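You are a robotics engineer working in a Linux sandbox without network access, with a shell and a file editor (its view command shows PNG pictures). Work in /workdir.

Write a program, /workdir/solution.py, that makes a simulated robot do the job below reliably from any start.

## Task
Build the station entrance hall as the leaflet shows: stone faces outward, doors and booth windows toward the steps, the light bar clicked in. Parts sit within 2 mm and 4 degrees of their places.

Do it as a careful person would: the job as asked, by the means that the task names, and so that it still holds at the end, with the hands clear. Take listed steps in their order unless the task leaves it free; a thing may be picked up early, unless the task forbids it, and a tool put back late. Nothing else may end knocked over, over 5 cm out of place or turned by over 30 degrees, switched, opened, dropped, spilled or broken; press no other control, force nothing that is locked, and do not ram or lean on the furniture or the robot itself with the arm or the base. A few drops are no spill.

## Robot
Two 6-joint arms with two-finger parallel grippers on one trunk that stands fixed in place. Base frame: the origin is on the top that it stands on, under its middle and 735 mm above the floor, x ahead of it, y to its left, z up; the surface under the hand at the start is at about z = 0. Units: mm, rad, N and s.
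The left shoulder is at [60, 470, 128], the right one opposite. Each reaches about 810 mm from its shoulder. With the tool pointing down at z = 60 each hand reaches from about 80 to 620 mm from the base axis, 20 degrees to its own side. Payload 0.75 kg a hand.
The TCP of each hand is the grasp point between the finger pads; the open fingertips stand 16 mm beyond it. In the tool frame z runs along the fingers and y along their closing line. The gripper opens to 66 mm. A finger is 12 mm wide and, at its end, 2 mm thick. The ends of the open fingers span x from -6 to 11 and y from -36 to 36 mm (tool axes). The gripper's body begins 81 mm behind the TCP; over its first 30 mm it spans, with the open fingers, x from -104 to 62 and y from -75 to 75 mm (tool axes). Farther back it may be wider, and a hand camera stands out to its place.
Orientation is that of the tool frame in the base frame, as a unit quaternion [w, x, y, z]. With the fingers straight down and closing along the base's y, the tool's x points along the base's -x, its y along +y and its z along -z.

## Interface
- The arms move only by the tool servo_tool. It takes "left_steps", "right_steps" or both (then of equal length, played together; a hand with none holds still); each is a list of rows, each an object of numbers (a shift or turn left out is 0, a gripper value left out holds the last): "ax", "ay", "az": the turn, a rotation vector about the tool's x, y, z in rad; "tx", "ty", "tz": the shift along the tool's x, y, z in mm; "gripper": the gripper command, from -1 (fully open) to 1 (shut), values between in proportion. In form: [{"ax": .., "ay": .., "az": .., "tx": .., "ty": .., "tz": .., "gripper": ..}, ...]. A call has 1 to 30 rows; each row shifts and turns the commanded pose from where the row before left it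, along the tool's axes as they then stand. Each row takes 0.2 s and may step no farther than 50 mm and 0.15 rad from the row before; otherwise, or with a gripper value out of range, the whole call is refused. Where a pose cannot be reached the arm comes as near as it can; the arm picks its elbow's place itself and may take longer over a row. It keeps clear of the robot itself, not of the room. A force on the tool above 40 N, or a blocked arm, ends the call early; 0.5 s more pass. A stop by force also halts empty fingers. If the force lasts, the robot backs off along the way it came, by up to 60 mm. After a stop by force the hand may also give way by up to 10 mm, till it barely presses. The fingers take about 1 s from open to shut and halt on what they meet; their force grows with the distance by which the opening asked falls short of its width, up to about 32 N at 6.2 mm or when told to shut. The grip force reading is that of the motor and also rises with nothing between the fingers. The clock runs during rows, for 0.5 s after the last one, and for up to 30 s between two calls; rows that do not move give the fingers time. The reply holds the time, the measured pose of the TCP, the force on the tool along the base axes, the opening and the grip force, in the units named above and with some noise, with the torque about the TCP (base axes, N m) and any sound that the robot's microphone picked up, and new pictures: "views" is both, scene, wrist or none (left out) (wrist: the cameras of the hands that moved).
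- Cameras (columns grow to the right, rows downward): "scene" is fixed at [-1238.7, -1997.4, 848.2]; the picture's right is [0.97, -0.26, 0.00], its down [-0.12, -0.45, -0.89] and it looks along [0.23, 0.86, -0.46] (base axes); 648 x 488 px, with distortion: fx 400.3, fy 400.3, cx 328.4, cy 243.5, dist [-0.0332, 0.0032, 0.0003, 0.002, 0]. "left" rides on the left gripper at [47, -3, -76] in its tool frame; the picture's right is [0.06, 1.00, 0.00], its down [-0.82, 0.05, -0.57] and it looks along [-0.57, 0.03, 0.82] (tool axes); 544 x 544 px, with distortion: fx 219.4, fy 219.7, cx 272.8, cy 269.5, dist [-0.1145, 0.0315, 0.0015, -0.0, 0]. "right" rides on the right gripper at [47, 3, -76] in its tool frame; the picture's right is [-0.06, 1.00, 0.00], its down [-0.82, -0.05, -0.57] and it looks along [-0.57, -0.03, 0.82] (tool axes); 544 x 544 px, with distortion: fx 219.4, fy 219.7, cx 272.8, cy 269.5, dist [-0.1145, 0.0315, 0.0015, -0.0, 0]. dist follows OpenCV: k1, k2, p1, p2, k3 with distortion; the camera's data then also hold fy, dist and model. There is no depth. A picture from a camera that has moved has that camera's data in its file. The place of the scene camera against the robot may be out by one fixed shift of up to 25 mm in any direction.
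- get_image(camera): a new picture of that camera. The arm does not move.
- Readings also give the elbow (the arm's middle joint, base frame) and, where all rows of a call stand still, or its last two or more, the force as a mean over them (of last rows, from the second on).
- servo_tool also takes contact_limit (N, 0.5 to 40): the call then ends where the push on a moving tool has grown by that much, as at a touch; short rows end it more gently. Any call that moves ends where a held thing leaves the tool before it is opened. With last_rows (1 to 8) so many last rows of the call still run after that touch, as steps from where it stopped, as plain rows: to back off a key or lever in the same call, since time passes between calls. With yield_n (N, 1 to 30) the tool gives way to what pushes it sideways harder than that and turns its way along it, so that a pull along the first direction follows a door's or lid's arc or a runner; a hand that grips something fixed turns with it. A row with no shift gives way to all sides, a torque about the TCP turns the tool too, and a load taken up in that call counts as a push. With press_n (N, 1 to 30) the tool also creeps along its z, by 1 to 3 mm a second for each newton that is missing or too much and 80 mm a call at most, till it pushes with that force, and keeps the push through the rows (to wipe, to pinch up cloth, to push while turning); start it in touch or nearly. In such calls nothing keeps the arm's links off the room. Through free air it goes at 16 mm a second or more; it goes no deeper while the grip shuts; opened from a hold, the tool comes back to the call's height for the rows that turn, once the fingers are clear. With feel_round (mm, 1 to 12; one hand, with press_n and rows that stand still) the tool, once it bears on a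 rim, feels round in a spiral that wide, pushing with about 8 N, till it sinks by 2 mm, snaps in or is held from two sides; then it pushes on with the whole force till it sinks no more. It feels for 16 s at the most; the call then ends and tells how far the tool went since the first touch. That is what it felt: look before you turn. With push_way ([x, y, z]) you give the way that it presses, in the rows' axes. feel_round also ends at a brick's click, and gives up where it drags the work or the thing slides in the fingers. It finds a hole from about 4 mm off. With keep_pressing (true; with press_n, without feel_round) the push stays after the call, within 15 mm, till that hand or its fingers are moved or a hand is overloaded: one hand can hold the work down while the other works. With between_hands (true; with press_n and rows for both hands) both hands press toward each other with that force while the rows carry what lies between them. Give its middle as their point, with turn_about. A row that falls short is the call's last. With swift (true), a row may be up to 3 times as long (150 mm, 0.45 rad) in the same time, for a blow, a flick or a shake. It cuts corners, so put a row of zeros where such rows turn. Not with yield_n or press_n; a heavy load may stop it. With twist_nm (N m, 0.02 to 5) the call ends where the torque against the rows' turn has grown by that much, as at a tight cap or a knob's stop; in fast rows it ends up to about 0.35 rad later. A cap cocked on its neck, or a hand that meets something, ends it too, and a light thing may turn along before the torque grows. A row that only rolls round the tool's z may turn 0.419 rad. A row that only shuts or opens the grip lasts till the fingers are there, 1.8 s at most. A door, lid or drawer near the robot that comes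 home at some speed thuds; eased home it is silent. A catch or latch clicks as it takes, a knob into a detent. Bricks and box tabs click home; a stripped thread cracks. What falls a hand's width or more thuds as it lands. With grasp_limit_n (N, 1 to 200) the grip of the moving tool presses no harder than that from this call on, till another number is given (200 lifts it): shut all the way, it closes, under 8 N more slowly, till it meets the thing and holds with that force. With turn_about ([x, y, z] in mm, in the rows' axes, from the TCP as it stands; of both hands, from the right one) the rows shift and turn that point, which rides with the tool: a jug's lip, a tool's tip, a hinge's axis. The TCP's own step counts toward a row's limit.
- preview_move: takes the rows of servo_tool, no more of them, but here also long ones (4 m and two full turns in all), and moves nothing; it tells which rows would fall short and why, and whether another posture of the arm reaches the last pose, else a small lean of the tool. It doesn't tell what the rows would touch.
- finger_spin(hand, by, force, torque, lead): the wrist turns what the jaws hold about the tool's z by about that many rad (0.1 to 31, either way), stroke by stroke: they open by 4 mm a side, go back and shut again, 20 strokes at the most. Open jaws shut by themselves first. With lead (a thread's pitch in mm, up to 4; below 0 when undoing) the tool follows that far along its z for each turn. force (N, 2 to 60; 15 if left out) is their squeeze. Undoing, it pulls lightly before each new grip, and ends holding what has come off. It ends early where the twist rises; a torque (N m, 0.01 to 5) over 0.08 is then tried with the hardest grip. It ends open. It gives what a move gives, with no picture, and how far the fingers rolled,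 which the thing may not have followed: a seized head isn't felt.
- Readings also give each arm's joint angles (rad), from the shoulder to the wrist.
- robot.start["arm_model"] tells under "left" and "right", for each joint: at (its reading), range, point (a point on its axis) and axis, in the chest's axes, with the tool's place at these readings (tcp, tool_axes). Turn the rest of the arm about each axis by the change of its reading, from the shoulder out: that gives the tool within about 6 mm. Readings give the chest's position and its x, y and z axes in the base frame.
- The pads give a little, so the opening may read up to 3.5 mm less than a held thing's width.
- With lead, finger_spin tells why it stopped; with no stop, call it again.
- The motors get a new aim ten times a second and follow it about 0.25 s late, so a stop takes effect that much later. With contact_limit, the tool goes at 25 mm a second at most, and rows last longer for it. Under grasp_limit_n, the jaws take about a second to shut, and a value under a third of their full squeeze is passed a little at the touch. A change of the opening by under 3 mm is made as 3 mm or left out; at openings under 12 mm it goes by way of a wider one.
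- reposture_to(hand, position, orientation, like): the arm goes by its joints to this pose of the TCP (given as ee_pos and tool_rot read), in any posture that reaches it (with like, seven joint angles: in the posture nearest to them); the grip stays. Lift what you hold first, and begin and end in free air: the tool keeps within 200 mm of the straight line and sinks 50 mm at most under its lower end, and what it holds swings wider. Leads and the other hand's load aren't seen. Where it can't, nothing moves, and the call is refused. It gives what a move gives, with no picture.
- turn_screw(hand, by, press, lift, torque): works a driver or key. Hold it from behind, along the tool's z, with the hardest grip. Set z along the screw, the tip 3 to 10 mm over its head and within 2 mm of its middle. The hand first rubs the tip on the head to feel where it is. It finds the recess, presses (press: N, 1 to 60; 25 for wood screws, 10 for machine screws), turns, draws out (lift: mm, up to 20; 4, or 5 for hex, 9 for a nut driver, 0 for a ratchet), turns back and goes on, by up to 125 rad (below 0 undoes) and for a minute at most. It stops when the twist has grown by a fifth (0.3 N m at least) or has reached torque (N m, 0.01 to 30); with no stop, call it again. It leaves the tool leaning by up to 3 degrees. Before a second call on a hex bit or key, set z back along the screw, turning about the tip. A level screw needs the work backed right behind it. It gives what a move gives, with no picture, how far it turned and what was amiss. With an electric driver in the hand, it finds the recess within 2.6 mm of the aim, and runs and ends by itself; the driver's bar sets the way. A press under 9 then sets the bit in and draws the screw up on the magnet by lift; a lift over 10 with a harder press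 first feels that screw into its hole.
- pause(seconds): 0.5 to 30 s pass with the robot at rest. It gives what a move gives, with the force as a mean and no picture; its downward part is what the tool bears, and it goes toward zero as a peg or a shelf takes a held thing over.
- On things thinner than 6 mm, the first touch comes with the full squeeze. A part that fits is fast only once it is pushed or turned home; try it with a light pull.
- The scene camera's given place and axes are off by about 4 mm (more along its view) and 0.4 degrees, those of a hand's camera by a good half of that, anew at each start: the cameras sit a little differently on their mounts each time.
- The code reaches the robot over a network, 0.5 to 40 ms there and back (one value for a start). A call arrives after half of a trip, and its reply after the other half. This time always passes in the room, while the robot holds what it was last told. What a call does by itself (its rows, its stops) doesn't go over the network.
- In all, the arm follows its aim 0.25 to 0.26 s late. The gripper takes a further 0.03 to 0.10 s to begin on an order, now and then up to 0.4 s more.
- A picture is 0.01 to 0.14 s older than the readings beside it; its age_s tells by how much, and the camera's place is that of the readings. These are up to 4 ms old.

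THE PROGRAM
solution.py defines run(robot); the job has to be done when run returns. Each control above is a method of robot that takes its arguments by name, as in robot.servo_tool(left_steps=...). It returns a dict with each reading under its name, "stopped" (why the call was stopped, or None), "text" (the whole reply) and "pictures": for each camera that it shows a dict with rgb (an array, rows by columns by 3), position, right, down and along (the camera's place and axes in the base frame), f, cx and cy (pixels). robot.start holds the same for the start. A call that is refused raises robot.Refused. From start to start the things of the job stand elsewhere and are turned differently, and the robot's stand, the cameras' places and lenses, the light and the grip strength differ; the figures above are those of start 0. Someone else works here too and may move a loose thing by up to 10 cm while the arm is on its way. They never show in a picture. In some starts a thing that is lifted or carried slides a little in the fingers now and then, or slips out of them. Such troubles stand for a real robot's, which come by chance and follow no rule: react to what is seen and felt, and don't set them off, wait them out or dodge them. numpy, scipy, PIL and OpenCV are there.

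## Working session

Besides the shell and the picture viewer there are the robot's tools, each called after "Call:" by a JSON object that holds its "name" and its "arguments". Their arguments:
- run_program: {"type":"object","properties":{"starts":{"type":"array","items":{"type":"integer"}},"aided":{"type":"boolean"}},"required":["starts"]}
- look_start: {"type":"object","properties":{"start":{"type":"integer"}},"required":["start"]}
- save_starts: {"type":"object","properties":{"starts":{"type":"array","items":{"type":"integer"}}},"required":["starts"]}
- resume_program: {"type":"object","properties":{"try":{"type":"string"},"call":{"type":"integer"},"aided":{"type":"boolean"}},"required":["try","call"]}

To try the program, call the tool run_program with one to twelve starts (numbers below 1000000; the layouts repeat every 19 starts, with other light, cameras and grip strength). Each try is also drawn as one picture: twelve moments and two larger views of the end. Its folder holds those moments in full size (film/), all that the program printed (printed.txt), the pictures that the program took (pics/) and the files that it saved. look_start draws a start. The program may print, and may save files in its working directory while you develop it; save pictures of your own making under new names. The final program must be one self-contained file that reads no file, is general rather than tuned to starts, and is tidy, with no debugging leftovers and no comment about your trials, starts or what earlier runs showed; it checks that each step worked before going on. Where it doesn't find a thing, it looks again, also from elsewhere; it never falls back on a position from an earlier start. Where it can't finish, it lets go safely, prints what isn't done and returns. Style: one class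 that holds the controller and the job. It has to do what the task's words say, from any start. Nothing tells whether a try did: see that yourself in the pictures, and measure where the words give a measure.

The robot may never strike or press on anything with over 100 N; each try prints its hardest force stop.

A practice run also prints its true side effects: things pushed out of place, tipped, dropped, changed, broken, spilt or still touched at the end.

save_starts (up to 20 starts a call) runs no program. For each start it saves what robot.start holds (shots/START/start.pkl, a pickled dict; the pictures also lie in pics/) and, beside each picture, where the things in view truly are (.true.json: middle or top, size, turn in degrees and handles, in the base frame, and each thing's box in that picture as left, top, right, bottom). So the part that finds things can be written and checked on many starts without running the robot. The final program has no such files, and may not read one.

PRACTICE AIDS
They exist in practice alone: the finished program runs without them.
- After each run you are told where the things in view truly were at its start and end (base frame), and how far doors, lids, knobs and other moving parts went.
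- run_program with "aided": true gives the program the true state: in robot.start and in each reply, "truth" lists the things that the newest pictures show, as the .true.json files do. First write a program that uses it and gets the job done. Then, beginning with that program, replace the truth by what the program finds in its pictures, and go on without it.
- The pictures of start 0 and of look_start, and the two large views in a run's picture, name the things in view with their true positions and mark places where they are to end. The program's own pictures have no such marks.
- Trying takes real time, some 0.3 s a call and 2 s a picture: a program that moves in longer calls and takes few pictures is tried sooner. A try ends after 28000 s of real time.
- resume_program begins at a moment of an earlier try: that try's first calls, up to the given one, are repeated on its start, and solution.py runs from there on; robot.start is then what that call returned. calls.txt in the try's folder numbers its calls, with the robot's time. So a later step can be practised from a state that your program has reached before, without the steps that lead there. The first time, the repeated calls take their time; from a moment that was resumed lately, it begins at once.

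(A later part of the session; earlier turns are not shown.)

```bash
cd /workdir && cat src/e_control.py src/f_plan.py
```

```text
# ---------------------------------------------------------------- controller

# Spreads of an arm's errors: joint zeros, sag per N m, the shoulder's pose, the camera's mount.
ARM_SPREADS = np.r_[[3 * DEG] * 6, [0.3 * DEG] * 6, 3, 3, 4, [0.4 * DEG] * 3, [2.5] * 3, [0.3 * DEG] * 3]
# The first sight of the plate fixes the world's frame, so both shoulders may be off together.
COMMON_ERROR = np.zeros((3, 48))
COMMON_ERROR[0, [12, 36]] = COMMON_ERROR[1, [13, 37]] = 40
COMMON_ERROR[2, [17, 41, 36]] = np.array([1, 1, -2 * SHOULDER['left'][1]]) * 5 * DEG
ERROR_PRIOR = np.diag(np.tile(ARM_SPREADS, 2) ** 2) + COMMON_ERROR.T @ COMMON_ERROR
JOINT_LEVERS = np.array([450, 450, 350, 200, 250, 100])
MARGINS = (18, 8)
FAIR, SURE = 0.46, 0.72  # the merits from which a find counts, and from which it is beyond doubt
WORK_REACH = 490.0  # parts are taken to lie no farther to the left or right of the plate
EASY = 3.0  # the cost below which a grip counts as easy
MOST_SLIDE = 12.0  # a part that has slid farther in the fingers is set down and taken anew
RESERVE = 6.0  # a way must stay allowed if the hand comes this much nearer to its shoulder
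SAG = 15.0  # the room that is kept under a carried part, in case it slides
BUMP = 10.0  # in N: an empty hand that is pushed up harder than this has met something
SQUEEZES = {'turret': 13}  # in N, for parts with an edge that would dig into the pads
MODEL_NOISE = np.linalg.inv(tightness(0.25, 0.06))
STIFFNESS = np.array([43, 265, 227, 10, 37, 10]) * 1100.0  # of the joints, in N mm per rad
# How tightly a placed part keeps its pose; how a held one does, if it sits firm and if it has slid.
SOCKET_SLACK, STOREY_SLACK = tightness((0.35, 0.35, 0.2), (0.6, 0.6, 0.3)), tightness((1.5, 1.5, 0.4), (0.2, 0.2, 0.4))
FIRM, SLID = tightness((1, 0.35, 1), (0.5, 1.5, 0.35)), tightness((4, 0.5, 4), (0.8, 7, 0.5))
PECKS = [0 * X, 0 * X] + [spin(Z * k * 2.4) @ Y * (1 + 0.08 * k) for k in range(14)]
HOMES = {'right': frame((270, -430, 260), downward(0)),
         'left': frame((250, 400, 260), downward(-40 * DEG, 20 * DEG))}
# Where to look for the plate; bearing, slant and distance of the looks at it; spots and bearings of a survey.
PLATE_LOOKS = ((330, -250), (330, -420), (330, -80), (220, -250))
CALIBRATION_LOOKS = {'right': ((0, 10, 330), (60, 20, 290), (120, 0, 270), (170, -15, 270), (60, -20, 280),
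                               (-30, 20, 280), (-80, 0, 260)),
                     'left': ((-65, 35, 390), (-45, 45, 370), (-85, 50, 360))}
SURVEYS = {'right': ((250, -480, 0), (440, -470, -30), (130, -280, 60), (120, -80, 60), (270, -30, 30), (430, -40, 60)),
           'left': ((130, 110, -60), (280, 130, -90), (440, 130, -30), (380, 40, -90))}


class Trouble(Exception):
    """A step did not work."""


class Builder:
    """Drives the robot and builds the hall."""

    def __init__(self, robot):
        self.robot = robot
        self.random = np.random.default_rng(1)
        self.errors, self.doubt, self.fixes = np.zeros(48), ERROR_PRIOR, []
        self.arms = [Record(name=name, slot=slice(24 * i, 24 * i + 24), aim=None, held=None, hold=None, greens=[])
                     for i, name in enumerate(HANDS)]
        self.right, self.left = self.arms
        self.read(robot.start)
        for arm in self.arms:
            picture = robot.start['pictures'][arm.name]
            u, _, v = np.linalg.svd(np.c_[picture['right'], picture['down'], picture['along']])
            arm.mount = inverse(chain(arm.name, arm.q)[0]) @ frame(picture['position'], u @ v)
            arm.lens = np.r_[picture['f'], picture['fy'], picture['cx'], picture['cy'], picture['dist'][:4]]
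        self.scenery, self.keep_out = [body(form, frame()) for form in ROOM], [body(UNSEEN, frame())]
        self.plate, self.things, self.views, self.mirages = None, [], [], {}
        self.reserve, self.standard, self.deposits = RESERVE, FAIR, []

    # ---- readings and calibration

    def read(self, reply):
        """Takes in a reply; the joint angles are sharpened by the pose that comes with them."""
        self.reply = reply
        for arm in self.arms:
            q = np.delete(reply[arm.name + '_joint angles'], 2) * JOINT_SIGNS[arm.name]
            turn = Rotation.from_quat(np.roll(reply[arm.name + '_tool_rot'], -1)).as_matrix()
            T, points, axes = chain(arm.name, q)
            J = jacobian(points, axes, T[:3, 3])
            weighted = J.T @ tightness(0.08, 0.05)
            miss = offset(frame(reply[arm.name + '_ee_pos'], turn), T)
            arm.q = q + np.linalg.solve(weighted @ J + np.eye(6) / 0.0004 ** 2, weighted @ miss)
            arm.aim = arm.q if arm.aim is None else arm.aim
            arm.opening = reply[arm.name + '_grip_width']
            arm.force = np.array(reply[arm.name + '_contact_force'])
            if arm.held is not None:
                arm.held.T = self.tool(arm) @ arm.hold

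    def shoulder_error(self, arm):
        return nudge(frame(SHOULDER[arm.name]), self.errors[arm.slot][12:18]) @ frame(-SHOULDER[arm.name])

    def joint_error(self, arm, q):
        return self.errors[arm.slot][:6] + self.errors[arm.slot][6:12] * gravity_torques(arm.name, q)

    def tool(self, arm, q=None):
        """Where the tool truly is at these joint readings."""
        q = arm.q if q is None else q
        return self.shoulder_error(arm) @ chain(arm.name, q + self.joint_error(arm, q))[0]

    def eye(self, arm):
        """The camera's pose in the tool's frame."""
        return nudge(arm.mount, self.errors[arm.slot][18:])

    def readings_for(self, arm, T, limits=EASY_RANGE):
        """The joint readings at which the tool is truly at T, or None out of range."""
        q = joints_of(arm.name, inverse(self.shoulder_error(arm)) @ T)
        if q is None:
            return None
        q = q - self.joint_error(arm, q - self.joint_error(arm, q))
        q[5] = (q[5] + np.pi) % (2 * np.pi) - np.pi
        return q if ((q > limits[0]) & (q < limits[1])).all() else None

    def camera(self, arm, q):
        """The camera's pose at these readings and how it depends on the arm's errors."""
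        B = self.shoulder_error(arm)
        T, points, axes = chain(arm.name, q + self.joint_error(arm, q))
        T = B @ T
        C = T @ self.eye(arm)
        J = jacobian(carry(B, points), axes @ B[:3, :3].T, C[:3, 3])
        rates = np.zeros((6, len(self.errors)))
        rates[:, arm.slot] = np.hstack([J, J * gravity_torques(arm.name, q), lever(SHOULDER[arm.name], C),
                                        np.kron(np.eye(2), T[:3, :3])])
        return C, rates

    def learn(self, view):
        """Refits the arms' errors, given one more view whose true pose has been found."""
        seen = np.linalg.inv(view.spread) - view.info
        place = nudge(view.T, np.linalg.solve(seen + 1e-4 * np.eye(6), view.info @ offset(view.T, view.prior)))
        self.fixes.append((view.arm, view.q, place, np.linalg.solve(np.eye(6) + seen @ MODEL_NOISE, seen)))
        early = sum(arm is view.arm for arm, *_ in self.fixes) < 6
        for _ in range(3 if early else 1):
            H = np.linalg.inv(ERROR_PRIOR)
            pull = -H @ self.errors
            for arm, q, T, info in self.fixes:
                C, J = self.camera(arm, q)
                miss = offset(T, C)
                weighted = J.T @ info / (1 if early else 1 + miss @ info @ miss / 60)
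                H, pull = H + weighted @ J, pull + weighted @ miss
            self.doubt = np.linalg.inv(H)
            self.errors = self.errors + self.doubt @ pull
        for fixture in self.scenery[1:len(ROOM)]:
            fixture.T = self.shoulder_error(self.right)

    def blank(self, arm, q):
        """The view that an arm's camera has at these readings, still without a picture."""
        C, J = self.camera(arm, q)
        screens = [b for each in self.arms for b in self.limbs(each, q if each is arm else each.q, each.opening)]
        return Record(arm=arm, q=q, lens=arm.lens, T=C, prior=C, screens=screens,
                      info=np.linalg.inv(J @ self.doubt @ J.T + 4 * MODEL_NOISE))

    def snap(self, arm):
        """A view with its picture. Each camera's gains are set by the mat, which fills much of its first ones."""
        view = self.blank(arm, arm.q)
        rgb = self.robot.get_image(camera=arm.name)['pictures'][arm.name]['rgb']
        arm.greens = (arm.greens + [greenest(rgb)])[:5]
        lack = np.log(1.05 * COLOURS[MAT] / np.maximum(np.median(arm.greens, 0), 1))
        view.image = np.minimum(rgb * np.exp(lack - np.clip(lack, -0.08, 0.08)) + 0.5, 255).astype(np.uint8)
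        return view

    # ---- motion

    def rows(self, arm, poses, stretch=1):
        """The steps of the tool that lead its command through these poses."""
        rows, T = [], chain(arm.name, arm.aim)[0]
        for pose in poses:
            way = offset(pose, T)
            n = int(max(np.linalg.norm(way[:3]) / 48, np.linalg.norm(way[3:]) / 0.145) / stretch) + 1
            for _ in range(n):
                row = np.r_[way[:3] @ T[:3, :3], way[3:] @ T[:3, :3]] / n
                rows.append(dict(zip(('tx', 'ty', 'tz', 'ax', 'ay', 'az'), row.tolist())))
                T = nudge(T, way / n)
        return rows

    def send(self, arm, aims, rest=0, **options):
        """Plays joint aims as rows; returns why the robot stopped early, if it did."""
        rows = self.rows(arm, [chain(arm.name, aim)[0] for aim in aims])
        rows += [{'tz': 0.0}] * rest
        for i in range(0, len(rows), 30):
            self.read(self.robot.servo_tool(**{arm.name + '_steps': rows[i:i + 30]}, **options))
            if 'out of reach' in self.reply['text']:
                arm.aim = arm.q + FRICTION_MIDDLE
                raise Trouble('the arm fell short')
            if self.reply['stopped']:
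                break
        arm.aim = aims[-1] if len(aims) else arm.aim
        return self.reply['stopped']

    def follow(self, arm, path, rest=0, touching=False, **options):
        """Leads the joints along a path of readings, each ahead by the lag that friction causes."""
        aims, at, aim, lead = [], arm.q, arm.aim, arm.aim - arm.q
        for q in path:
            moves = np.abs(q - at) > 0.05 * DEG
            lead = np.where(moves, FRICTION_MIDDLE + np.sign(q - at) * FRICTION_BAND, lead)
            aim, at = np.where(moves, q + lead, aim), np.where(moves, q, at)
            aims.append(aim)
        stopped = self.send(arm, aims, rest, **options)
        if stopped:
            arm.aim = arm.q + FRICTION_MIDDLE
        elif not touching:
            lag = arm.aim - arm.q
            lag = np.where(moves, lag + 0.6 * (lead - lag), lag)
            arm.aim = arm.q + np.clip(lag, FRICTION_MIDDLE - 1.3 * FRICTION_BAND,
                                      FRICTION_MIDDLE + 1.3 * FRICTION_BAND)
        return stopped

    def straight(self, arm, start, goal, step=30):
        """The readings along a straight way of the tool, or None where they leave the range."""
        way = offset(goal, start)
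        n = int(max(np.linalg.norm(way[:3]) / step, np.linalg.norm(way[3:]) / (step * 0.004))) + 1
        path = [self.readings_for(arm, nudge(start, way * (i + 1) / n), FULL_RANGE) for i in range(n)]
        return None if any(q is None for q in path) else path

    def glide(self, arm, goal, step=30, **options):
        """Takes the tool straight to the goal, or just short of it at the arm's full stretch."""
        for short in (0, 3):
            path = self.straight(arm, self.tool(arm), shifted(goal, inward(arm.name, goal) * short), step)
            if path is not None:
                return self.follow(arm, path, **options)
        raise Trouble('a pose is out of reach')

    def grip(self, arm, opening, **options):
        order = float(np.clip(1 - opening / 33, -1, 1))
        self.read(self.robot.servo_tool(**{arm.name + '_steps': [{'gripper': order}]}, **options))


    # ---- planning

    def limbs(self, arm, q, opening):
        """The hand and the forearm as bodies, at these readings."""
        B = self.shoulder_error(arm)
        T, points, axes = chain(arm.name, q + self.joint_error(arm, q))
        forearm = frame(points[3], np.c_[np.cross(axes[4], axes[3]), axes[4], axes[3]])
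        return hand_bodies(B @ T, opening) + [body(LOWER_ARM, B @ forearm)]

    def obstacles(self, arm, but=None, things=None):
        other = self.other(arm)
        return (self.scenery + self.keep_out + self.limbs(other, other.q, other.opening)
                + [thing for thing in things or self.things if thing is not but and thing is not arm.held])

    def room(self, arm, path, sag=0):
        """The clearance of the arm, and of what it holds even if that slides down by sag, at these readings."""
        clouds = []
        for q in path:
            bodies = self.limbs(arm, q, arm.opening)
            load = carry(bodies[0].T @ arm.hold, arm.held.shape.probes) if arm.held else np.zeros((0, 3))
            clouds.append(np.vstack([cloud(bodies), load, load[::2] - Z * sag]))
        return clearance(np.array(clouds), self.obstacles(arm))

    def leg(self, arm, a, b, margin, sag):
        """Readings from one stop to the next, closer together where it is tight; None if it is too tight.

        From an end to a stop above it the tool only has to keep its clearance, and if the arm is long enough,
        it rises before it bends aside.
        """
        path = np.linspace(a.q, b.q, int(np.abs(b.q - a.q) @ JOINT_LEVERS / 22) + 2)
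        if a.end is b.end:
            rise = a.rise + b.rise
            bend = [self.readings_for(arm, shifted(a.end, rise * (t ** 2.5, t ** 2.5, t)), FULL_RANGE)
                    for t in np.linspace(0, 1, int(np.abs(rise).sum() / 9) + 2)]
            if all(q is not None for q in bend):
                path = np.array(bend[::-1] if a.rise.any() else bend)
        moves = np.abs(np.diff(path, axis=0))
        way = np.r_[0, np.cumsum(moves @ JOINT_LEVERS)] * (a.end is not b.end)
        need = np.minimum(margin, np.minimum(a.room + 0.15 * way, b.room + 0.15 * (way[-1] - way)) - 1.5)
        if len(path) > 3 and (self.room(arm, path[3::6], sag) < need[3::6]).any():
            return None
        room = self.room(arm, path, sag)
        if (room < need).any():
            return None
        times = np.maximum(moves @ JOINT_LEVERS / np.clip(3 * room[1:], 20, 75), moves.max(1) / 0.14)
        times = np.r_[0, np.cumsum(times + 1e-6)]
        ticks = np.linspace(0, times[-1], int(times[-1]) + 2)[1:]
        return list(np.array([np.interp(ticks, times, joint) for joint in path.T]).T) + [b.q]

    def routes(self, arm, start, goal, margins, sag):
        """Clear ways between two sets of readings, by way of stops above them; roomy and short ones first."""
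        ends, legs = [], {}
        for q in (start, goal):
            T = self.tool(arm, q)
            backs = (0, 70, 150) if nearness(T[:3, 3], SHOULDER[arm.name]) > 270 else (0, -40, -100)
            rises = [Z * up + inward(arm.name, T) * back for up, back in product((25, 70, 120, 190), backs)]
            stops = [Record(q=q, rise=0 * Z, end=T)]
            vias = [self.readings_for(arm, shifted(T, rise)) for rise in rises]
            stops += [Record(q=via, rise=rise, end=T) for rise, via in zip(rises, vias)
                      if via is not None and np.abs(via - q).max() < 1.5]
            for stop, room in zip(stops, self.room(arm, [stop.q for stop in stops], sag)):
                stop.room = room
            ends.append([stop for stop in stops if stop.q is q or stop.room > 8])
        ways = [[ends[0][0], a, b, ends[1][0]] for a, b in product(*ends)]
        ways.sort(key=lambda way: (np.abs(np.diff([stop.q for stop in way], axis=0)) @ JOINT_LEVERS).sum())
        for margin, way in product(margins, ways):
            pairs = {(id(a), id(b), margin): (a, b, margin) for a, b in zip(way, way[1:]) if a is not b}
            for key in sorted(pairs, key=lambda key: key not in legs):
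                if key not in legs:
                    legs[key] = self.leg(arm, *pairs[key], sag)
                if legs[key] is None:
                    break
            else:
                yield [q for key in pairs for q in legs[key]]

    def allowed(self, arm, path):
        """Whether the robot finds that this path from here keeps clear of its own body."""
        picks = np.unique((np.linspace(0, 1, 28) ** 1.3 * (len(path) - 1)).round().astype(int))
        poses = [chain(arm.name, path[i] + FRICTION_MIDDLE)[0] for i in picks]
        poses = [shifted(T, inward(arm.name, T) * min(1.5 * i, self.reserve)) for i, T in enumerate(poses)]
        rows = self.rows(arm, poses, 20)
        try:
            return 'every row is in reach' in self.robot.preview_move(**{arm.name + '_steps': rows})['text']
        except self.robot.Refused:
            return True

    def travel(self, arm, goal, then=()):
        """Takes the arm to these readings by a clear way; False if there is none."""
        demands = [(MARGINS, SAG), ((8, 4), 0)] if arm.held else [(MARGINS, 0)]
        for path in islice((path for demand in demands for path in self.routes(arm, arm.q, goal, *demand)), 3):
            if self.allowed(arm, path + list(then)):
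                if self.follow(arm, path):
                    raise Trouble('the arm was stopped on its way: ' + self.reply['stopped'])
                return True
        return False

    def viewpoints(self, arm, target, distances, bearing=None, slants=(0, 20, 40)):
        """Readings from which the hand's camera sees the target, with the camera's place."""
        toward = np.arctan2(*(target - SHOULDER[arm.name])[1::-1])
        for distance, slant, turn in product(distances, slants, (0, -40, 40, -80, 80, -130, 130)):
            R = downward((toward if bearing is None else bearing) + turn * DEG, slant * DEG)
            sight = np.array([0, -0.55, 1]) / np.hypot(0.55, 1)
            T = frame(target - R @ carry(self.eye(arm), sight * distance), R)
            q = self.readings_for(arm, T)
            if q is not None:
                yield q, carry(T, self.eye(arm)[:3, 3])
```

```bash
cd /workdir && cat src/g_find.py src/a_geometry.py; cat tmp/gb.py tmp/gb.sh tmp/gbr.py tmp/gbs.py
```

```text
    # ---- finding things

    def floor(self, points):
        """The height of the table, the mat or the plate under these points."""
        if self.plate is None:
            return np.full(points.shape[:-1], MAT_TOP)
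        heights, local = np.zeros(points.shape[:-1]), carry(inverse(self.plate.T), points)[..., :2]
        for s, top in ((MAT_BOARD, MAT_TOP), (PLATE, PLATE_TOP)):
            heights[((local > s.low[:2]) & (local < s.high[:2])).all(-1)] = top
        return heights

    def grounded(self, form, poses):
        """These poses, raised or lowered till the shape touches the floor."""
        probes = form.probes[::len(form.probes) // 150 + 1]
        points = np.vstack([probes, form.corners]) @ poses[:, :3, :3].transpose(0, 2, 1) + poses[:, None, :3, 3]
        poses[:, 2, 3] -= (points[..., 2] - self.floor(points)).min(1)
        return poses

    def landed(self, form, T):
        """Where a part comes to rest from T: on the floor, or on its seat if that is high and stands under it."""
        for step in STEPS:
            site, support = self.plate.T @ site_of(step), COLUMN if form is FRAME else step.base
            standing = any(thing.done and thing.shape is support for thing in self.things)
            if step.form is form and standing and nearness(T[:3, 3], site[:3, 3]) < 20 and T[2, 3] > site[2, 3] - 10:
                return shifted(T, Z * (site[2, 3] + 3 - T[2, 3]))
        return self.grounded(form, T[None].copy())[0]

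    def search(self, views, form, spots, rest, wrong):
        """The pose on the floor near these spots, and away from the wrong places, that best explains the views.

        The shape is tried lying as in the rotation rest and leaning from there; without rest, upright.
        """
        rng, size, n = self.random, form.high - form.low, 1200
        poses = np.tile(frame() if rest is None else frame(R=rest), (n, 1, 1))
        poses = spun(poses, rng.uniform(0, 7, (n, 1)) * Z, form)
        inner = form.middle + 0.8 * (rng.choice(form.skin.points, n) - form.middle)
        poses[:, :3, 3] = rng.choice(spots, n) - (poses[:, :3, :3] @ inner[..., None])[..., 0]

        def vary(parents, scale):
            m = len(parents)
            turns = rng.normal(size=(m, 3)) * scale * 12 / (size.max() * 0.4 + 25)
            turns[:, :2] *= 0.6 * (rng.random((m, 1)) < 0.4) * (rest is not None)
            turns[:, 2] += (rng.random(m) < 0.15) * rng.integers(1, 4, m) * np.pi / 2
            young = spun(parents, turns, form)
            young[:, :2, 3] += rng.normal(size=(m, 2)) * rng.random((m, 1)) * scale * (6 + size.max() / 10)
            return self.grounded(form, young)

        def rate(poses, thin):
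            middles = poses[:, :3, :3] @ form.middle + poses[:, :3, 3]
            return evidence(views, form, poses, thin)[0] - 1e6 * (nearness(middles, wrong) < 20)

        return evolve(self.grounded(form, poses), rate, vary)

    def likely_spots(self, views, form, near, wrong):
        """Places on the floor, drawn by how well their colours speak for the shape."""
        spots = np.mgrid[-20:560:5.0, -700:300:5.0, 0:1].reshape(3, -1).T
        spots = spots[(nearness(spots, wrong) > 25) & (near is None or nearness(spots, near) < 20 + max(form.high))]
        if not len(spots):
            return spots
        spots[:, 2] = self.floor(spots)
        hope = np.max([promise(views, form, spots + Z * h) for h in {7, max(0.6 * form.high[2], 7)}], 0) ** 3
        return self.random.choice(spots, 500, p=hope / hope.sum()) if hope.any() else spots[:0]

    def find_plate(self, view):
        """Looks for the base plate in a view, and sets up the work board around it."""
        wrong = []
        digest(view, self.scenery + [body(MAT_EVERYWHERE, frame())])
        for _ in range(4):
            spots = self.likely_spots([view], PLATE, None, wrong)
            if not len(spots):
                break
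            T = self.search([view], PLATE, spots, None, wrong)
            self.plate = body(PLATE, T, place=T)
            self.scenery += [body(form, T) for form in BOARD] + [self.plate]
            if self.align(view) and np.linalg.norm(carry(view.prior @ inverse(view.T), T[:3, 3]) - T[:3, 3]) < 50:
                self.learn(view)
                return True
            view.T = view.prior
            self.plate, self.scenery = None, self.scenery[:len(ROOM)]
            wrong += list(carry(T, np.mgrid[-75:76:25, -50:51:25, 0:1].reshape(3, -1).T))
        return False

    def align(self, view):
        """Finds where a view was truly taken from, by what is known to be in it; False if it can't."""
        spread = np.linalg.inv(view.info)
        doubt = np.sqrt(np.trace(spread[3:, 3:]) + np.trace(spread[:3, :3]) / 300 ** 2)
        known = [self.plate] + [thing for thing in self.things if thing.done or view.arm is self.left]
        if doubt > 1.2 * DEG:
            def vary(parents, scale):
                slips = self.random.multivariate_normal(np.zeros(6), spread, len(parents))
                return np.array([view.T @ inverse(nudge(view.T, x * scale * 0.4)) for x in slips]) @ parents

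            blind = Record(**vars(view))
            digest(blind, self.scenery[:len(ROOM) + 1])
            blind.reach[blind.stuff != HIDDEN] = np.inf
            seeming = evolve(vary(np.tile(self.plate.T, (2500, 1, 1)), 2.5),
                             lambda poses, thin: evidence([blind], PLATE, poses, thin)[0], vary)
            view.T = self.plate.T @ inverse(seeming) @ view.T
            fit([view], [self.plate], self.scenery + self.things)
            fit([view], known, self.scenery + self.things)
        fit([view], known, self.scenery + self.things)
        return view.share > (0.7 if doubt > 1.2 * DEG else 0.6) and view.count > 25

    def register(self, view):
        """Learns from a view where it shows enough of what is known."""
        if self.align(view):
            self.learn(view)
        else:
            view.T = view.prior

    def refine(self, views, thing, info):
        """Fits a loose thing's pose to views that are taken as true."""
        thing.prior, thing.info = thing.T, info
        fit([Record(**dict(vars(view), info=None)) for view in views], [thing], self.scenery + self.things)
        thing.info = None
        if thing.T[2, 2] > np.cos(3 * DEG):
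            level = frame(thing.T[:3, 3], spin(Z * heading(thing.T)))
            thing.T = shifted(level, (thing.T[:3, :3] - level[:3, :3]) @ thing.shape.middle)

    def appraise(self, views, form, T):
        """A part fitted to digested views from this pose, with a merit from 0 to about 1."""
        T = face_up(T) if form is BAR and lamps_up(views, T) else T
        thing, level = body(form, T, done=False, racked=False), T[2, 2] > 0.9999
        self.refine(views, thing, tightness((4, 4, 1), (0.05, 0.05, 6) if level else 6))
        front, doors = marks(views, thing)
        if front < -0.25 * level:
            thing.T = thing.T @ HALF_TURN
        thing.front = abs(front)
        (gain,), (area,) = evidence(views, form, thing.T[None])
        outlined = thing.share > 0.68 and thing.count > 60 and area > 1500 and gain > 0
        coloured = gain > max((0.5 if form is BAR else 0.9) * area, 300)
        middle = carry(inverse(self.plate.T) @ thing.T, [form.middle])
        free = gap(LEAFLET, middle)[0] > 8 and abs(middle[0, 0]) < WORK_REACH
        plausible = free and (outlined or coloured) and (doors > 0) == (form is DOOR_WALL)
        afloat = max(abs(thing.T[2, 3] - self.landed(form, thing.T)[2, 3]) - 3, 0)
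        rolled = form is BAR and lamps_up(views, thing.T) != (thing.T[2, 2] > 0.9)
        thing.merit = plausible * (thing.share + 0.05 * (gain / (area + 1) - 2) + 0.07 * level
                                   - 0.03 * afloat - 0.3 * rolled)
        return thing

    def locate(self, views, form, least, guess=None, wrong=()):
        """A part of this shape and at least this merit in the digested views, near the guess if any; or None."""
        wrong, near = list(wrong), None if guess is None else carry(guess, form.middle)
        racks = [self.plate.T @ upright(x, y, MAT_TOP - PLATE_TOP) for w, _, x, y in RACKS
                 if abs(2 * form.high[0] - w) < 1 and form.high[2] > 90]
        tries = []
        for T in sorted(racks, key=lambda T: -evidence(views, form, T[None])[0][0])[:2] if guess is None else [guess]:
            tries.append(self.appraise(views, form, T))
            if tries[-1].merit > (0.45 if guess is None else 0.65) and max(form.high) > 50:
                tries[-1].racked = guess is None
                return tries[-1]
        rests = [spin(v * np.pi / 2) for v in (0 * X, X, 2 * X, Y, -X, -Y)[:{1: 6, 2: 4}.get(form.turns, 3)]]
        for _ in range(3 if near is None and least < SURE else 1):
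            spots = self.likely_spots(views, form, near, wrong)
            for rest in ([None] + rests) * bool(len(spots)):
                tries.append(self.appraise(views, form, self.search(views, form, spots, rest, wrong)))
                if tries[-1].merit > 0.8 and near is None:
                    break
            best = max(tries, key=lambda thing: thing.merit, default=None)
            if best is None or best.merit > least:
                return best
            wrong += [carry(thing.T, form.middle) for thing in tries]
        return None
"""Builds the model station entrance hall with two soft arms and their hand cameras.

The parts are known by their shapes and are found by fitting these shapes to the
pictures. The base plate anchors the frame in which the arms are calibrated.
"""
from itertools import islice, product
from types import SimpleNamespace as Record

import cv2
import numpy as np
from scipy.spatial import ConvexHull
from scipy.spatial.transform import Rotation

# ------------------------------------------------------------------ geometry

DEG = np.pi / 180
X, Y, Z = np.eye(3)


def frame(p=(0, 0, 0), R=np.eye(3)):
    T = np.eye(4)
    T[:3, :3], T[:3, 3] = R, p
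    return T


def inverse(T):
    return frame(-T[:3, 3] @ T[:3, :3], T[:3, :3].T)


def carry(T, points):
    return np.asarray(points) @ T[:3, :3].T + T[:3, 3]


def skew(v):
    return np.array([[0, -v[2], v[1]], [v[2], 0, -v[0]], [-v[1], v[0], 0]])


def spin(v):
    """The rotation matrix of a rotation vector."""
    angle = np.sqrt(np.dot(v, v)) + 1e-12
    K = skew(v) / angle
    return np.eye(3) + np.sin(angle) * K + (1 - np.cos(angle)) * K @ K


def nudge(T, x):
    """T shifted by x[:3] and turned about its own origin by x[3:], in world axes."""
    return frame(T[:3, 3] + x[:3], spin(x[3:]) @ T[:3, :3])


def offset(A, B):
    """The nudge that takes B to A."""
    return np.r_[A[:3, 3] - B[:3, 3], Rotation.from_matrix(A[:3, :3] @ B[:3, :3].T).as_rotvec()]


def lever(centre, T):
    """The matrix that turns a nudge about the centre into a nudge of T."""
    return np.block([[np.eye(3), -skew(T[:3, 3] - centre)], [np.zeros((3, 3)), np.eye(3)]])


def shifted(T, v):
    return frame(T[:3, 3] + v, T[:3, :3])


def upright(x, y, z, yaw=0):
    return frame((x, y, z), spin(Z * yaw))


HALF_TURN = upright(0, 0, 0, np.pi)


def heading(T):
    return np.arctan2(T[1, 0], T[0, 0])


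def nearness(points, places):
    """Each point's distance from the nearest of the places, as seen from above."""
    gaps = np.asarray(points)[..., None, :2] - np.reshape(places, (-1, 3))[:, :2]
    return np.linalg.norm(gaps, axis=-1).min(-1, initial=np.inf)


def tightness(mm, degrees):
    """The information matrix of a pose that is known to within these spreads."""
    return np.diag(np.r_[np.ones(3) / mm, np.ones(3) / degrees / DEG] ** 2)


def downward(yaw, pitch=0):
    """A tool that points down, its camera on the side opposite to yaw, leaning toward yaw."""
    return spin(Z * yaw) @ spin(-Y * pitch) @ np.diag([-1.0, 1, -1])


# ---------------------------------------------------------------- kinematics

HANDS = ('right', 'left')
SHOULDER = {'left': np.array([60, 470, 128.0]), 'right': np.array([60, -470, 128.0])}
JOINT_SIGNS = {'left': np.array([-1, 1, 1, -1, 1, -1]), 'right': np.ones(6)}
UPPER_ARM, FOREARM, HAND = np.array([59.75, 0, 300.03]), 300.0, 199.73
# Poses are chosen within the easy range of the joints; a move that is under way may use the full one.
EASY_RANGE = np.array([(-2.6, -1.2, 0.36, -2.9, 0.2, -3.0), (2.6, 1.2, 2.9, 2.9, 2.15, 3.0)])
FULL_RANGE = np.array([(-3.0, -1.7, 0.27, -3.04, 0.05, -3.04), (3.0, 1.215, 3.05, 3.04, 2.19, 3.04)])
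LINK_WEIGHTS = (7.8, 8.8, 8.8)
FRICTION_MIDDLE = np.array([0, -0.35, 0.25, 0, 0, 0]) * DEG
FRICTION_BAND = np.array([0.28, 0.65, 0.5, 0.25, 0.25, 0.3]) * DEG


def chain(hand, q):
    """The tool's pose, and a point on and the direction of each joint's axis."""
    R1 = spin(Z * q[0])
    R2 = R1 @ spin(Y * q[1])
    R3 = R2 @ spin(Y * q[2])
    R4 = R3 @ spin(Z * q[3])
    R6 = R4 @ spin(Y * q[4]) @ spin(Z * q[5])
    shoulder = SHOULDER[hand]
    elbow = shoulder + R2 @ UPPER_ARM
    wrist = elbow + R3[:, 2] * FOREARM
    return (frame(wrist + R6[:, 2] * HAND, R6),
            np.array([shoulder, shoulder, elbow, wrist, wrist, wrist]),
            np.array([Z, R1[:, 1], R1[:, 1], R3[:, 2], R4[:, 1], R6[:, 2]]))


def jacobian(points, axes, at):
    return np.vstack([np.cross(axes, at - points).T, axes.T])


def joints_of(hand, T):
    """The elbow-up joint angles of a tool pose, or None beyond the arm's length."""
    w = T[:3, 3] - HAND * T[:3, 2] - SHOULDER[hand]
    upper, crook = np.linalg.norm(UPPER_ARM), np.arctan2(UPPER_ARM[0], UPPER_ARM[2])
    c = (w @ w - upper ** 2 - FOREARM ** 2) / (2 * upper * FOREARM)
    if abs(c) > 1:
        return None
    bend = np.arccos(c)
    q1 = np.arctan2(w[1], w[0])
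    q2 = (np.arctan2(np.hypot(w[0], w[1]), w[2]) - crook
          - np.arctan2(FOREARM * np.sin(bend), upper + FOREARM * c))
    M = (spin(Z * q1) @ spin(Y * (q2 + bend + crook))).T @ T[:3, :3]
    return np.array([q1, q2, bend + crook, np.arctan2(M[1, 2], M[0, 2]),
                     np.arccos(np.clip(M[2, 2], -1, 1)), np.arctan2(M[2, 1], -M[2, 0])])


def inward(hand, T):
    """The level direction from a pose to the arm's shoulder."""
    way = (SHOULDER[hand] - T[:3, 3]) * (1, 1, 0)
    return way / np.linalg.norm(way)


def gravity_torques(hand, q):
    T, points, axes = chain(hand, q)
    centres = ((points[1] + points[2]) / 2, (points[2] + points[3]) / 2, points[3] + T[:3, 2] * 100)
    levers = np.cross(Z, axes)
    return sum(weight / 1000 * ((points - centre) * levers).sum(1) * (np.arange(6) <= last)
                for weight, centre, last in zip(LINK_WEIGHTS, centres, (1, 2, 5)))


"""gauge benchmark: cases from dumps"""
from gv import *
class GB(Builder):
    def __init__(s): s.random=np.random.default_rng(1)
import harness
_dg=harness.digest
def once(v,b):
    if not hasattr(v,'bins'): _dg(v,b); oddness(v)
harness.digest=once
def case(f):
    g=loadg(f); form=FORMS[g['name']]; V=g['views']
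    for v,in zip(V):
        v.image=v.image.astype(np.uint8); v.info=tightness(.3,.06); v.arm=Record(name=v.hand)
    tool=V[0].screens[0].T; V[0].jaws=np.linalg.norm(V[0].screens[1].T[:3,3]-tool[:3,3])+float(os.environ.get('JAWS',3.5)); g['tool']=tool; g['form']=form
    if g['truth']: g['c']=carry(g['W'],np.array(g['truth']['centre'],float))
    return g
def priors(g,T):
    tool=g['tool']; pads=lever(carry(tool,PAD_MIDDLE),T)@np.kron(np.eye(2),tool[:3,:3]); v=g['views'][0]
    cam=lever(v.T[:3,3],T); cam=cam@np.linalg.inv(v.info)@cam.T
    return [np.linalg.inv(pads@np.linalg.inv(i)@pads.T+cam) for i in (FIRM,SLID)]
def slid(g,T,x,z,a):
    P=g['tool']@frame(PAD_MIDDLE); return P@frame((x,0,z),spin(Y*a*DEG))@inverse(P)@T
def run_gauge(g,T,*more):
    b=GB(); b.scenery=g['others']; t=body(g['form'],T); b.things=[t]
    for v in g['views']: once(v,g['others'])
    V=[Record(**vars(v)) for v in g['views']]
    V=b.gauge(t,V,*priors(g,T),*more); return t,b.trials,V
def pane(g,T,size=320,lines=None,gain=1.3,V=None,whole=None):
    form=g['form']
    if lines is None:
        b=body(form,T,tightness(.01,.01)); V=[Record(**dict(vars(v),info=None)) for v in g['views']]; lines=fit(V,[b],g['others'])
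    out=[]
    for v in V:
        u=project(v.lens,carry(inverse(v.T)@T,form.box)); c=(u.max(0)+u.min(0))/2; h=np.ptp(u,axis=0).max()/2+8; s=size/2/h
        im=cv2.warpAffine(np.clip(v.image[...,::-1]*gain,0,255).astype(np.uint8),np.array([[-s,0,size/2+s*c[0]],[0,-s,size/2+s*c[1]]]),(size,size),flags=cv2.INTER_CUBIC)
        for l in lines:
            if l.view.image is v.image:
                for p,w in zip(size/2-s*(project(v.lens,carry(inverse(v.T)@l.thing.T,l.points))-c),l.weight): cv2.circle(im,(int(p[0]),int(p[1])),1,(0,255,0) if w>.4 else (0,0,255),-1)
        out.append(im)
    return out
def sheet(ims,cols=4):
    ims=list(ims); ims+=[ims[0]*0]*(-len(ims)%cols); cv2.imwrite('tmp/m.png',np.vstack([np.hstack(ims[k:k+cols]) for k in range(0,len(ims),cols)]))
#!/bin/bash
cd /workdir; t=$1; shift; rm -f tmp/gb_${t}_?.pkl; bash tmp/r.sh gbr $t 0 2 "$@" & sleep 1; bash tmp/r.sh gbr $t 1 2 "$@"; wait; python tmp/gbs.py $t
"""gbr TAG K N [names]: part K of N of the gauge benchmark"""
from gb import *
tag,K,N=sys.argv[1],int(sys.argv[2]),int(sys.argv[3]); names=sys.argv[4:]
def cached(f):
    c='tmp/gc/'+f.replace('/','_'); 
    if os.path.exists(c):
        g=case(f)
        for v,d in zip(g['views'],pickle.load(open(c,'rb'))): vars(v).update(d); v.odd=None; v.reach=v.reach.astype(np.float32); oddness(v)
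        return g
    g=case(f)
    for v in g['views']: once(v,g['others'])
    os.makedirs('tmp/gc',exist_ok=True); pickle.dump([dict(reach=v.reach,stuff=v.stuff,level=v.level,bins=v.bins) for v in g['views']],open(c,'wb')); return g
S=pickle.load(open('tmp/gcases.pkl','rb')); out=[]
REF=pickle.load(open('tmp/gref.pkl','rb')) if os.path.exists('tmp/gref.pkl') else {}
for i,(f,name,phase) in enumerate(S):
    if i%N!=K or (names and name.split()[0] not in names): continue
    g=cached(f); form=g['form']; rng=np.random.default_rng(i); ref=REF.get(f)
    for kind in ('nat','ref','slid'):
        if kind!='nat' and ref is None: continue
        T=g['T'] if kind=='nat' else slid(g,ref,*(rng.normal(size=3)*(.4,.4,.3) if kind=='ref' else rng.uniform(-1,1,3)*(3,7,6)))
        t,(tries,q),V=run_gauge(g,T)
        out.append(Record(f=f,name=name,phase=phase,kind=kind,T=t.T,prior=T,share=t.share,e=carry(t.T,form.middle)-g['c'],foot=None if ref is None else np.abs(carry(t.T,form.box[::2])-carry(ref,form.box[::2])).max(),
            tries=[Record(T=x.T,share=x.share,count=x.count,q=qq,win=x.views is V,e=np.linalg.norm(carry(x.T,form.middle)-g['c']),more=getattr(x,'more',None)) for x,qq in zip(tries,q)]))
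pickle.dump(out,open('tmp/gb_%s_%d.pkl'%(tag,K),'wb'))
import sys,glob,pickle,numpy as np,collections
def load(tag): return sum([pickle.load(open(f,'rb')) for f in sorted(glob.glob('/workdir/tmp/gb_%s_?.pkl'%tag))],[])
if __name__=='__main__':
  for tag in sys.argv[1:]:
    G=collections.defaultdict(list); print('==',tag)
    for r in load(tag): G[r.name if r.name in('column','bench') else 'wall' if 'wall' in r.name else 'other',r.kind].append(r)
    for k in sorted(G):
        e=np.array([np.linalg.norm(r.e) for r in G[k]]); ft=np.array([r.foot or 0 for r in G[k]]); sh=np.array([r.share for r in G[k]]); av=np.array([min(t.e for t in r.tries) for r in G[k]])
        print('%-7s %-5s n %3d med %.2f >2: %2d >3: %2d | foot med %.2f >2: %2d >3.5: %2d | best avail >2: %2d | share %.2f min %.2f'%(*k,len(e),np.median(e),(e>2).sum(),(e>3).sum(),np.median(ft),(ft>2).sum(),(ft>3.5).sum(),(av>2).sum(),np.median(sh),sh.min()),'bias',np.median([r.e for r in G[k]],0).round(1))
```

```bash
cd /workdir && cat src/b_shapes.py && sed -n 1,135p src/c_parts.py | grep -n -A14 "^COLUMN\b\|^BENCH\|^PLATE\b\|def socket" | head -90; nproc
```

```text
# -------------------------------------------------------------------- shapes

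(ANY, HIDDEN, MAT, TABLE, PLY, PAVING, PIT, STONE, WHITE, CREAM, SAND, SLATE, BROWN, GREEN, TEAL,
 GLASS, DIAL, ORANGE, DARK, RED, ICE, AMBER) = range(22)
COLOURS = np.array([
    (0, 0, 0), (56, 60, 58), (70, 100, 90), (183, 176, 144), (165, 150, 112), (166, 175, 172),
    (90, 96, 96), (175, 184, 166), (192, 202, 190), (208, 208, 170), (218, 220, 166),
    (98, 112, 116), (105, 76, 58), (85, 132, 96), (85, 150, 136), (48, 58, 60), (239, 239, 228),
    (185, 150, 108), (58, 63, 67), (120, 52, 30), (215, 230, 233), (222, 182, 76)], float)


def box(xs, ys, zs, stuff):
    return np.array(list(product(xs, ys, zs)), float), stuff


def block(w, d, z0, z1, stuff, x=0, y=0):
    return box((x - w / 2, x + w / 2), (y - d / 2, y + d / 2), (z0, z1), stuff)


def lathe(rings, stuff, n=16):
    a = (np.arange(n) + 0.5) * 2 * np.pi / n
    return np.vstack([np.c_[r * np.cos(a), r * np.sin(a), np.full(n, z)] for r, z in rings]), stuff


def slab(w, d, z0, z1, stuff, holes):
    """A plate with holes (w, d, x, y), cut into boxes."""
    ys = sorted({-d / 2, d / 2} | {y + s * hd / 2 for _, hd, _, y in holes for s in (-1, 1)})
    boxes = []
    for y0, y1 in zip(ys, ys[1:]):
        cuts = [x + s * hw / 2 for hw, hd, x, y in holes for s in (-1, 1)
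                if abs((y0 + y1) / 2 - y) < hd / 2]
        xs = [-w / 2] + sorted(cuts) + [w / 2]
        boxes += [box(span, (y0, y1), (z0, z1), stuff) for span in zip(xs[::2], xs[1::2])]
    return boxes


def shape(solids, step=2.5, berth=1):
    """A union of convex solids, with points along its open edges; it needs berth times the usual clearance."""
    planes, starts, stuffs, rows = [], [], [], []
    for corners, stuff in solids:
        hull = ConvexHull(corners)
        faces, face_of = np.unique(hull.equations.round(5), axis=0, return_inverse=True)
        starts.append(len(planes))
        planes += list(faces)
        stuffs += [stuff] * len(faces)
        for i, k in product(range(len(face_of)), range(3)):
            j = hull.neighbors[i, k]
            if i < j and face_of[i] != face_of[j]:
                a, b = corners[np.delete(hull.simplices[i], k)]
                length = np.linalg.norm(b - a)
                n = max(1, int(length / step))
                rows += [np.r_[a + t * (b - a), (b - a) / n, faces[face_of[i], :3],
                               faces[face_of[j], :3]] for t in (np.arange(n) + 0.5) / n]
    corners = np.vstack([c for c, _ in solids])
    s = Record(planes=np.array(planes, np.float32), starts=np.array(starts), stuffs=np.array(stuffs),
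               owner=np.repeat(np.arange(len(starts)), np.diff(np.r_[starts, len(planes)])),
               corners=corners, low=corners.min(0), high=corners.max(0), berth=berth)
    s.middle = (s.low + s.high) / 2
    p, along, n1, n2 = np.split(np.array(rows), 4, 1)
    free = (gap(s, p + 0.15 * (n1 - 0.6 * n2)) > 0) | (gap(s, p + 0.15 * (n2 - 0.6 * n1)) > 0)
    s.points, s.along, s.n1, s.n2 = p[free], along[free], n1[free], n2[free]
    s.box = box(*zip(s.low, s.high), ANY)[0]
    return s


def skin(s, step):
    """Points on a grid over the shape's surface, with their normals, stuffs and areas."""
    rows = []
    for axis, sign in product(range(3), (-1, 1)):
        counts = np.ceil((s.high - s.low) / step).astype(int)
        counts[axis] = 1
        cell = (s.high - s.low) / counts
        aims = s.low + (np.indices(counts).reshape(3, -1).T + 0.5) * cell
        origin = s.middle + np.eye(3)[axis] * sign * 20000
        rays = (aims - origin) / np.linalg.norm(aims - origin, axis=1, keepdims=True)
        reach, who, stuff, normal = cast([body(s, np.eye(4))], origin, rays)
        k = (who == 0) & (np.abs(normal).argmax(1) == axis)
        area = np.prod(cell) / cell[axis] / np.abs(normal[k, axis])
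        rows.append(np.c_[origin + rays[k] * reach[k, None], normal[k], stuff[k], area])
    rows = np.vstack(rows)
    return Record(points=rows[:, :3], normals=rows[:, 3:6], stuffs=rows[:, 6].astype(int), areas=rows[:, 7])


def probes_of(s, step):
    """Points on the shape's faces and edges, about step apart, to test it against others."""
    points = np.vstack([s.corners, s.points, skin(s, step).points])
    return points[np.unique((points / step * 1.3).round(), axis=0, return_index=True)[1]]


def gap(s, points):
    """A lower bound of each point's distance from the shape; below 0 inside it."""
    heights = points.astype(np.float32) @ s.planes[:, :3].T + s.planes[:, 3]
    return np.maximum.reduceat(heights, s.starts, 1).min(1)


def clearance(clouds, obstacles, cap=30.0):
    """For each cloud of points its least gap from the obstacles, up to cap."""
    least, low, high = np.full(len(clouds), cap), clouds.min(1), clouds.max(1)
    for thing in obstacles:
        s, corners = thing.shape, carry(thing.T, thing.shape.box)
        rows = np.flatnonzero(np.maximum(corners.min(0) - high, low - corners.max(0)).max(1) < least * s.berth)
        local = carry(inverse(thing.T), clouds[rows])
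        r, k = np.nonzero(np.maximum(s.low - local, local - s.high).max(2) < least[rows, None] * s.berth)
        np.minimum.at(least, rows[r], gap(s, local[r, k]) / s.berth)
    return least


def cast(bodies, origin, rays):
    """For each unit ray the distance, index, stuff and normal of the body that it meets."""
    n = len(rays)
    reach, who, stuff, normal = np.full(n, np.inf), np.full(n, -1), np.zeros(n, int), np.zeros((n, 3))
    for i, body in enumerate(bodies):
        s, R = body.shape, body.T[:3, :3]
        o, d = (origin - body.T[:3, 3]) @ R, rays @ R + 1e-9
        a, b = (s.low - o) / d, (s.high - o) / d
        near, far = np.minimum(a, b).max(1), np.maximum(a, b).min(1)
        hits = np.flatnonzero((near <= far) & (far > 0) & (near < reach))
        batch = 1000000 // len(s.planes)
        for k in (hits[j:j + batch] for j in range(0, len(hits), batch)):
            slope = d[k].astype(np.float32) @ s.planes[:, :3].T + 1e-12
            t = -(s.planes[:, :3] @ o + s.planes[:, 3]).astype(np.float32) / slope
            enter = np.where(slope < 0, t, -np.inf)
            inward = np.maximum.reduceat(enter, s.starts, 1)
            outward = np.minimum.reduceat(np.where(slope > 0, t, np.inf), s.starts, 1)
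            inward[(inward > outward) | (inward <= 0)] = np.inf
            face = np.where(s.owner == inward.argmin(1)[:, None], enter, -np.inf).argmax(1)
            nearer = inward.min(1) < reach[k]
            k, face = k[nearer], face[nearer]
            reach[k], who[k], stuff[k] = inward.min(1)[nearer], i, s.stuffs[face]
            normal[k] = s.planes[face, :3] @ R.T
    return reach, who, stuff, normal


def shade(stuff, normal, light):
    return COLOURS[stuff] * (light[0] + (light[1] - light[0]) * np.clip(normal[:, 2], -0.4, 1))[:, None]


def body(form, T, info=None, **more):
    """A shape in the world; with info, a fit may move it about the pose that it has now."""
    return Record(shape=form, T=T, prior=T, info=info, **more)


68:PLATE = part('base plate', slab(189, 127, -SOCKET_DEPTH, 0, PAVING,
69-                                [(w + 2 * PLAY, d + 2 * PLAY, x, y) for w, d, x, y in SOCKETS])
70-             + [block(189, 127, MAT_TOP - PLATE_TOP, -SOCKET_DEPTH, PIT)])
71:COLUMN = part('column', [foot(16, 16, 8.3, SAND), lathe([(7.3, 8.3), (7.3, 10.3)], SAND, 12),
72-                         lathe([(6.5, 10.3), (6.2, 50), (5.5, 93.3)], SAND),
73-                         lathe([(5.5, 93.3), (6.8, 96.8)], SAND, 8), block(14.5, 14.5, 96.8, 100, SAND),
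74-                         lathe([(2.2, 100), (2.2, 103), (1, 106)], SAND, 8)], 4)
75-WINDOW_WALL = wall('window wall', 174, 14)
76-DOOR_WALL = wall('door wall', 174, 14, 40)
77-SIDE_WALL = wall('side wall', 46, 12)
78-FRAME = part('ceiling frame', slab(187, 125, 17.3, 22, WHITE, [(179.6, 117.3, 0, 0)])
79-             + slab(182, 119.8, 0, 17.3, WHITE, [(148.2, 50, 0, 19), (148.2, 16.2, 0, -30.1)])
80-             + [block(14, d, 2.4, top, WHITE, x, 19 + y) for x in (-67.2, 67.2)
81-                for d, top, y in ((15, 6.6, 0), (2.5, 11.3, -8.7), (2.5, 11.3, 8.7))])
82-ROOF = part('roof', [block(179.3, 117.1, 0, 6, STONE), gable(6.1, 30.4, (-56.5, 56.5), SLATE),
83-                     gable(7.2, 30.8, (-58.3, -56.5), STONE), gable(7.2, 30.8, (56.5, 58.3), STONE),
84-                     block(32, 32, 20, 38.3, STONE)] + slab(32, 32, 38.3, 43.8, STONE, [(25, 25, 0, 0)]), 2)
85-TURRET = part('turret', [foot(24.2, 24.2, 33.3, STONE), block(28.2, 28.2, 33.3, 36.4, WHITE),
--
92:BENCH = part('bench', [block(36, 14, 0, 5.6, STONE), block(34.4, 13.5, 5.6, 10.3, BROWN),
93-                       block(34.4, 2.9, 10.3, 17, BROWN)]
94-             + [block(1.3, 13.8, 5.6, 12.7, BROWN, x=k * 16.8) for k in (-1, 0, 1)], 2)
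95-BAR = part('light bar', [block(147, 13.2, 0, 7.4, WHITE), block(147, 13.2, 7.4, 7.9, ICE)]
96-           + [block(4.1, 4.1, 7.4, 8.1, AMBER, x) for x in LAMP_XS], 2)
97-BAR.skin.points[BAR.skin.stuffs == ICE, 1] *= 0.6  # its top is sampled between the copper tracks
98-
99-# The work board in the plate's frame: mat, steps and battens, racks, and the leaflet that leans behind.
100-RACKS = ([(174, 14, -235, y) for y in (53, -2)] + [(46, 12, x, -57) for x in (-285, -185)]
101-         + [(16, 16, -135 - 40 * k, -117) for k in range(6)])
102-MAT_BOARD = shape([block(760, 520, -PLATE_TOP, -13, PLY, y=98), block(752, 512, -13, -12, MAT, y=98)], 20)
103-LEAFLET = shape([taper([(-12, (-212, 212), (160, 310)), (252, (-212, 212), (306, 310))], ANY)], 20)
104-BOARD = [MAT_BOARD,
105-         shape([taper([(-12, (-72, 72), (-81, -63.5)), (-2, (-72, 72), (-66, -63.5))], PAVING)]
106-               + [block(114, 8, -12.5, -8, ORANGE, y=y) for y in (-86, 68)]
2
```

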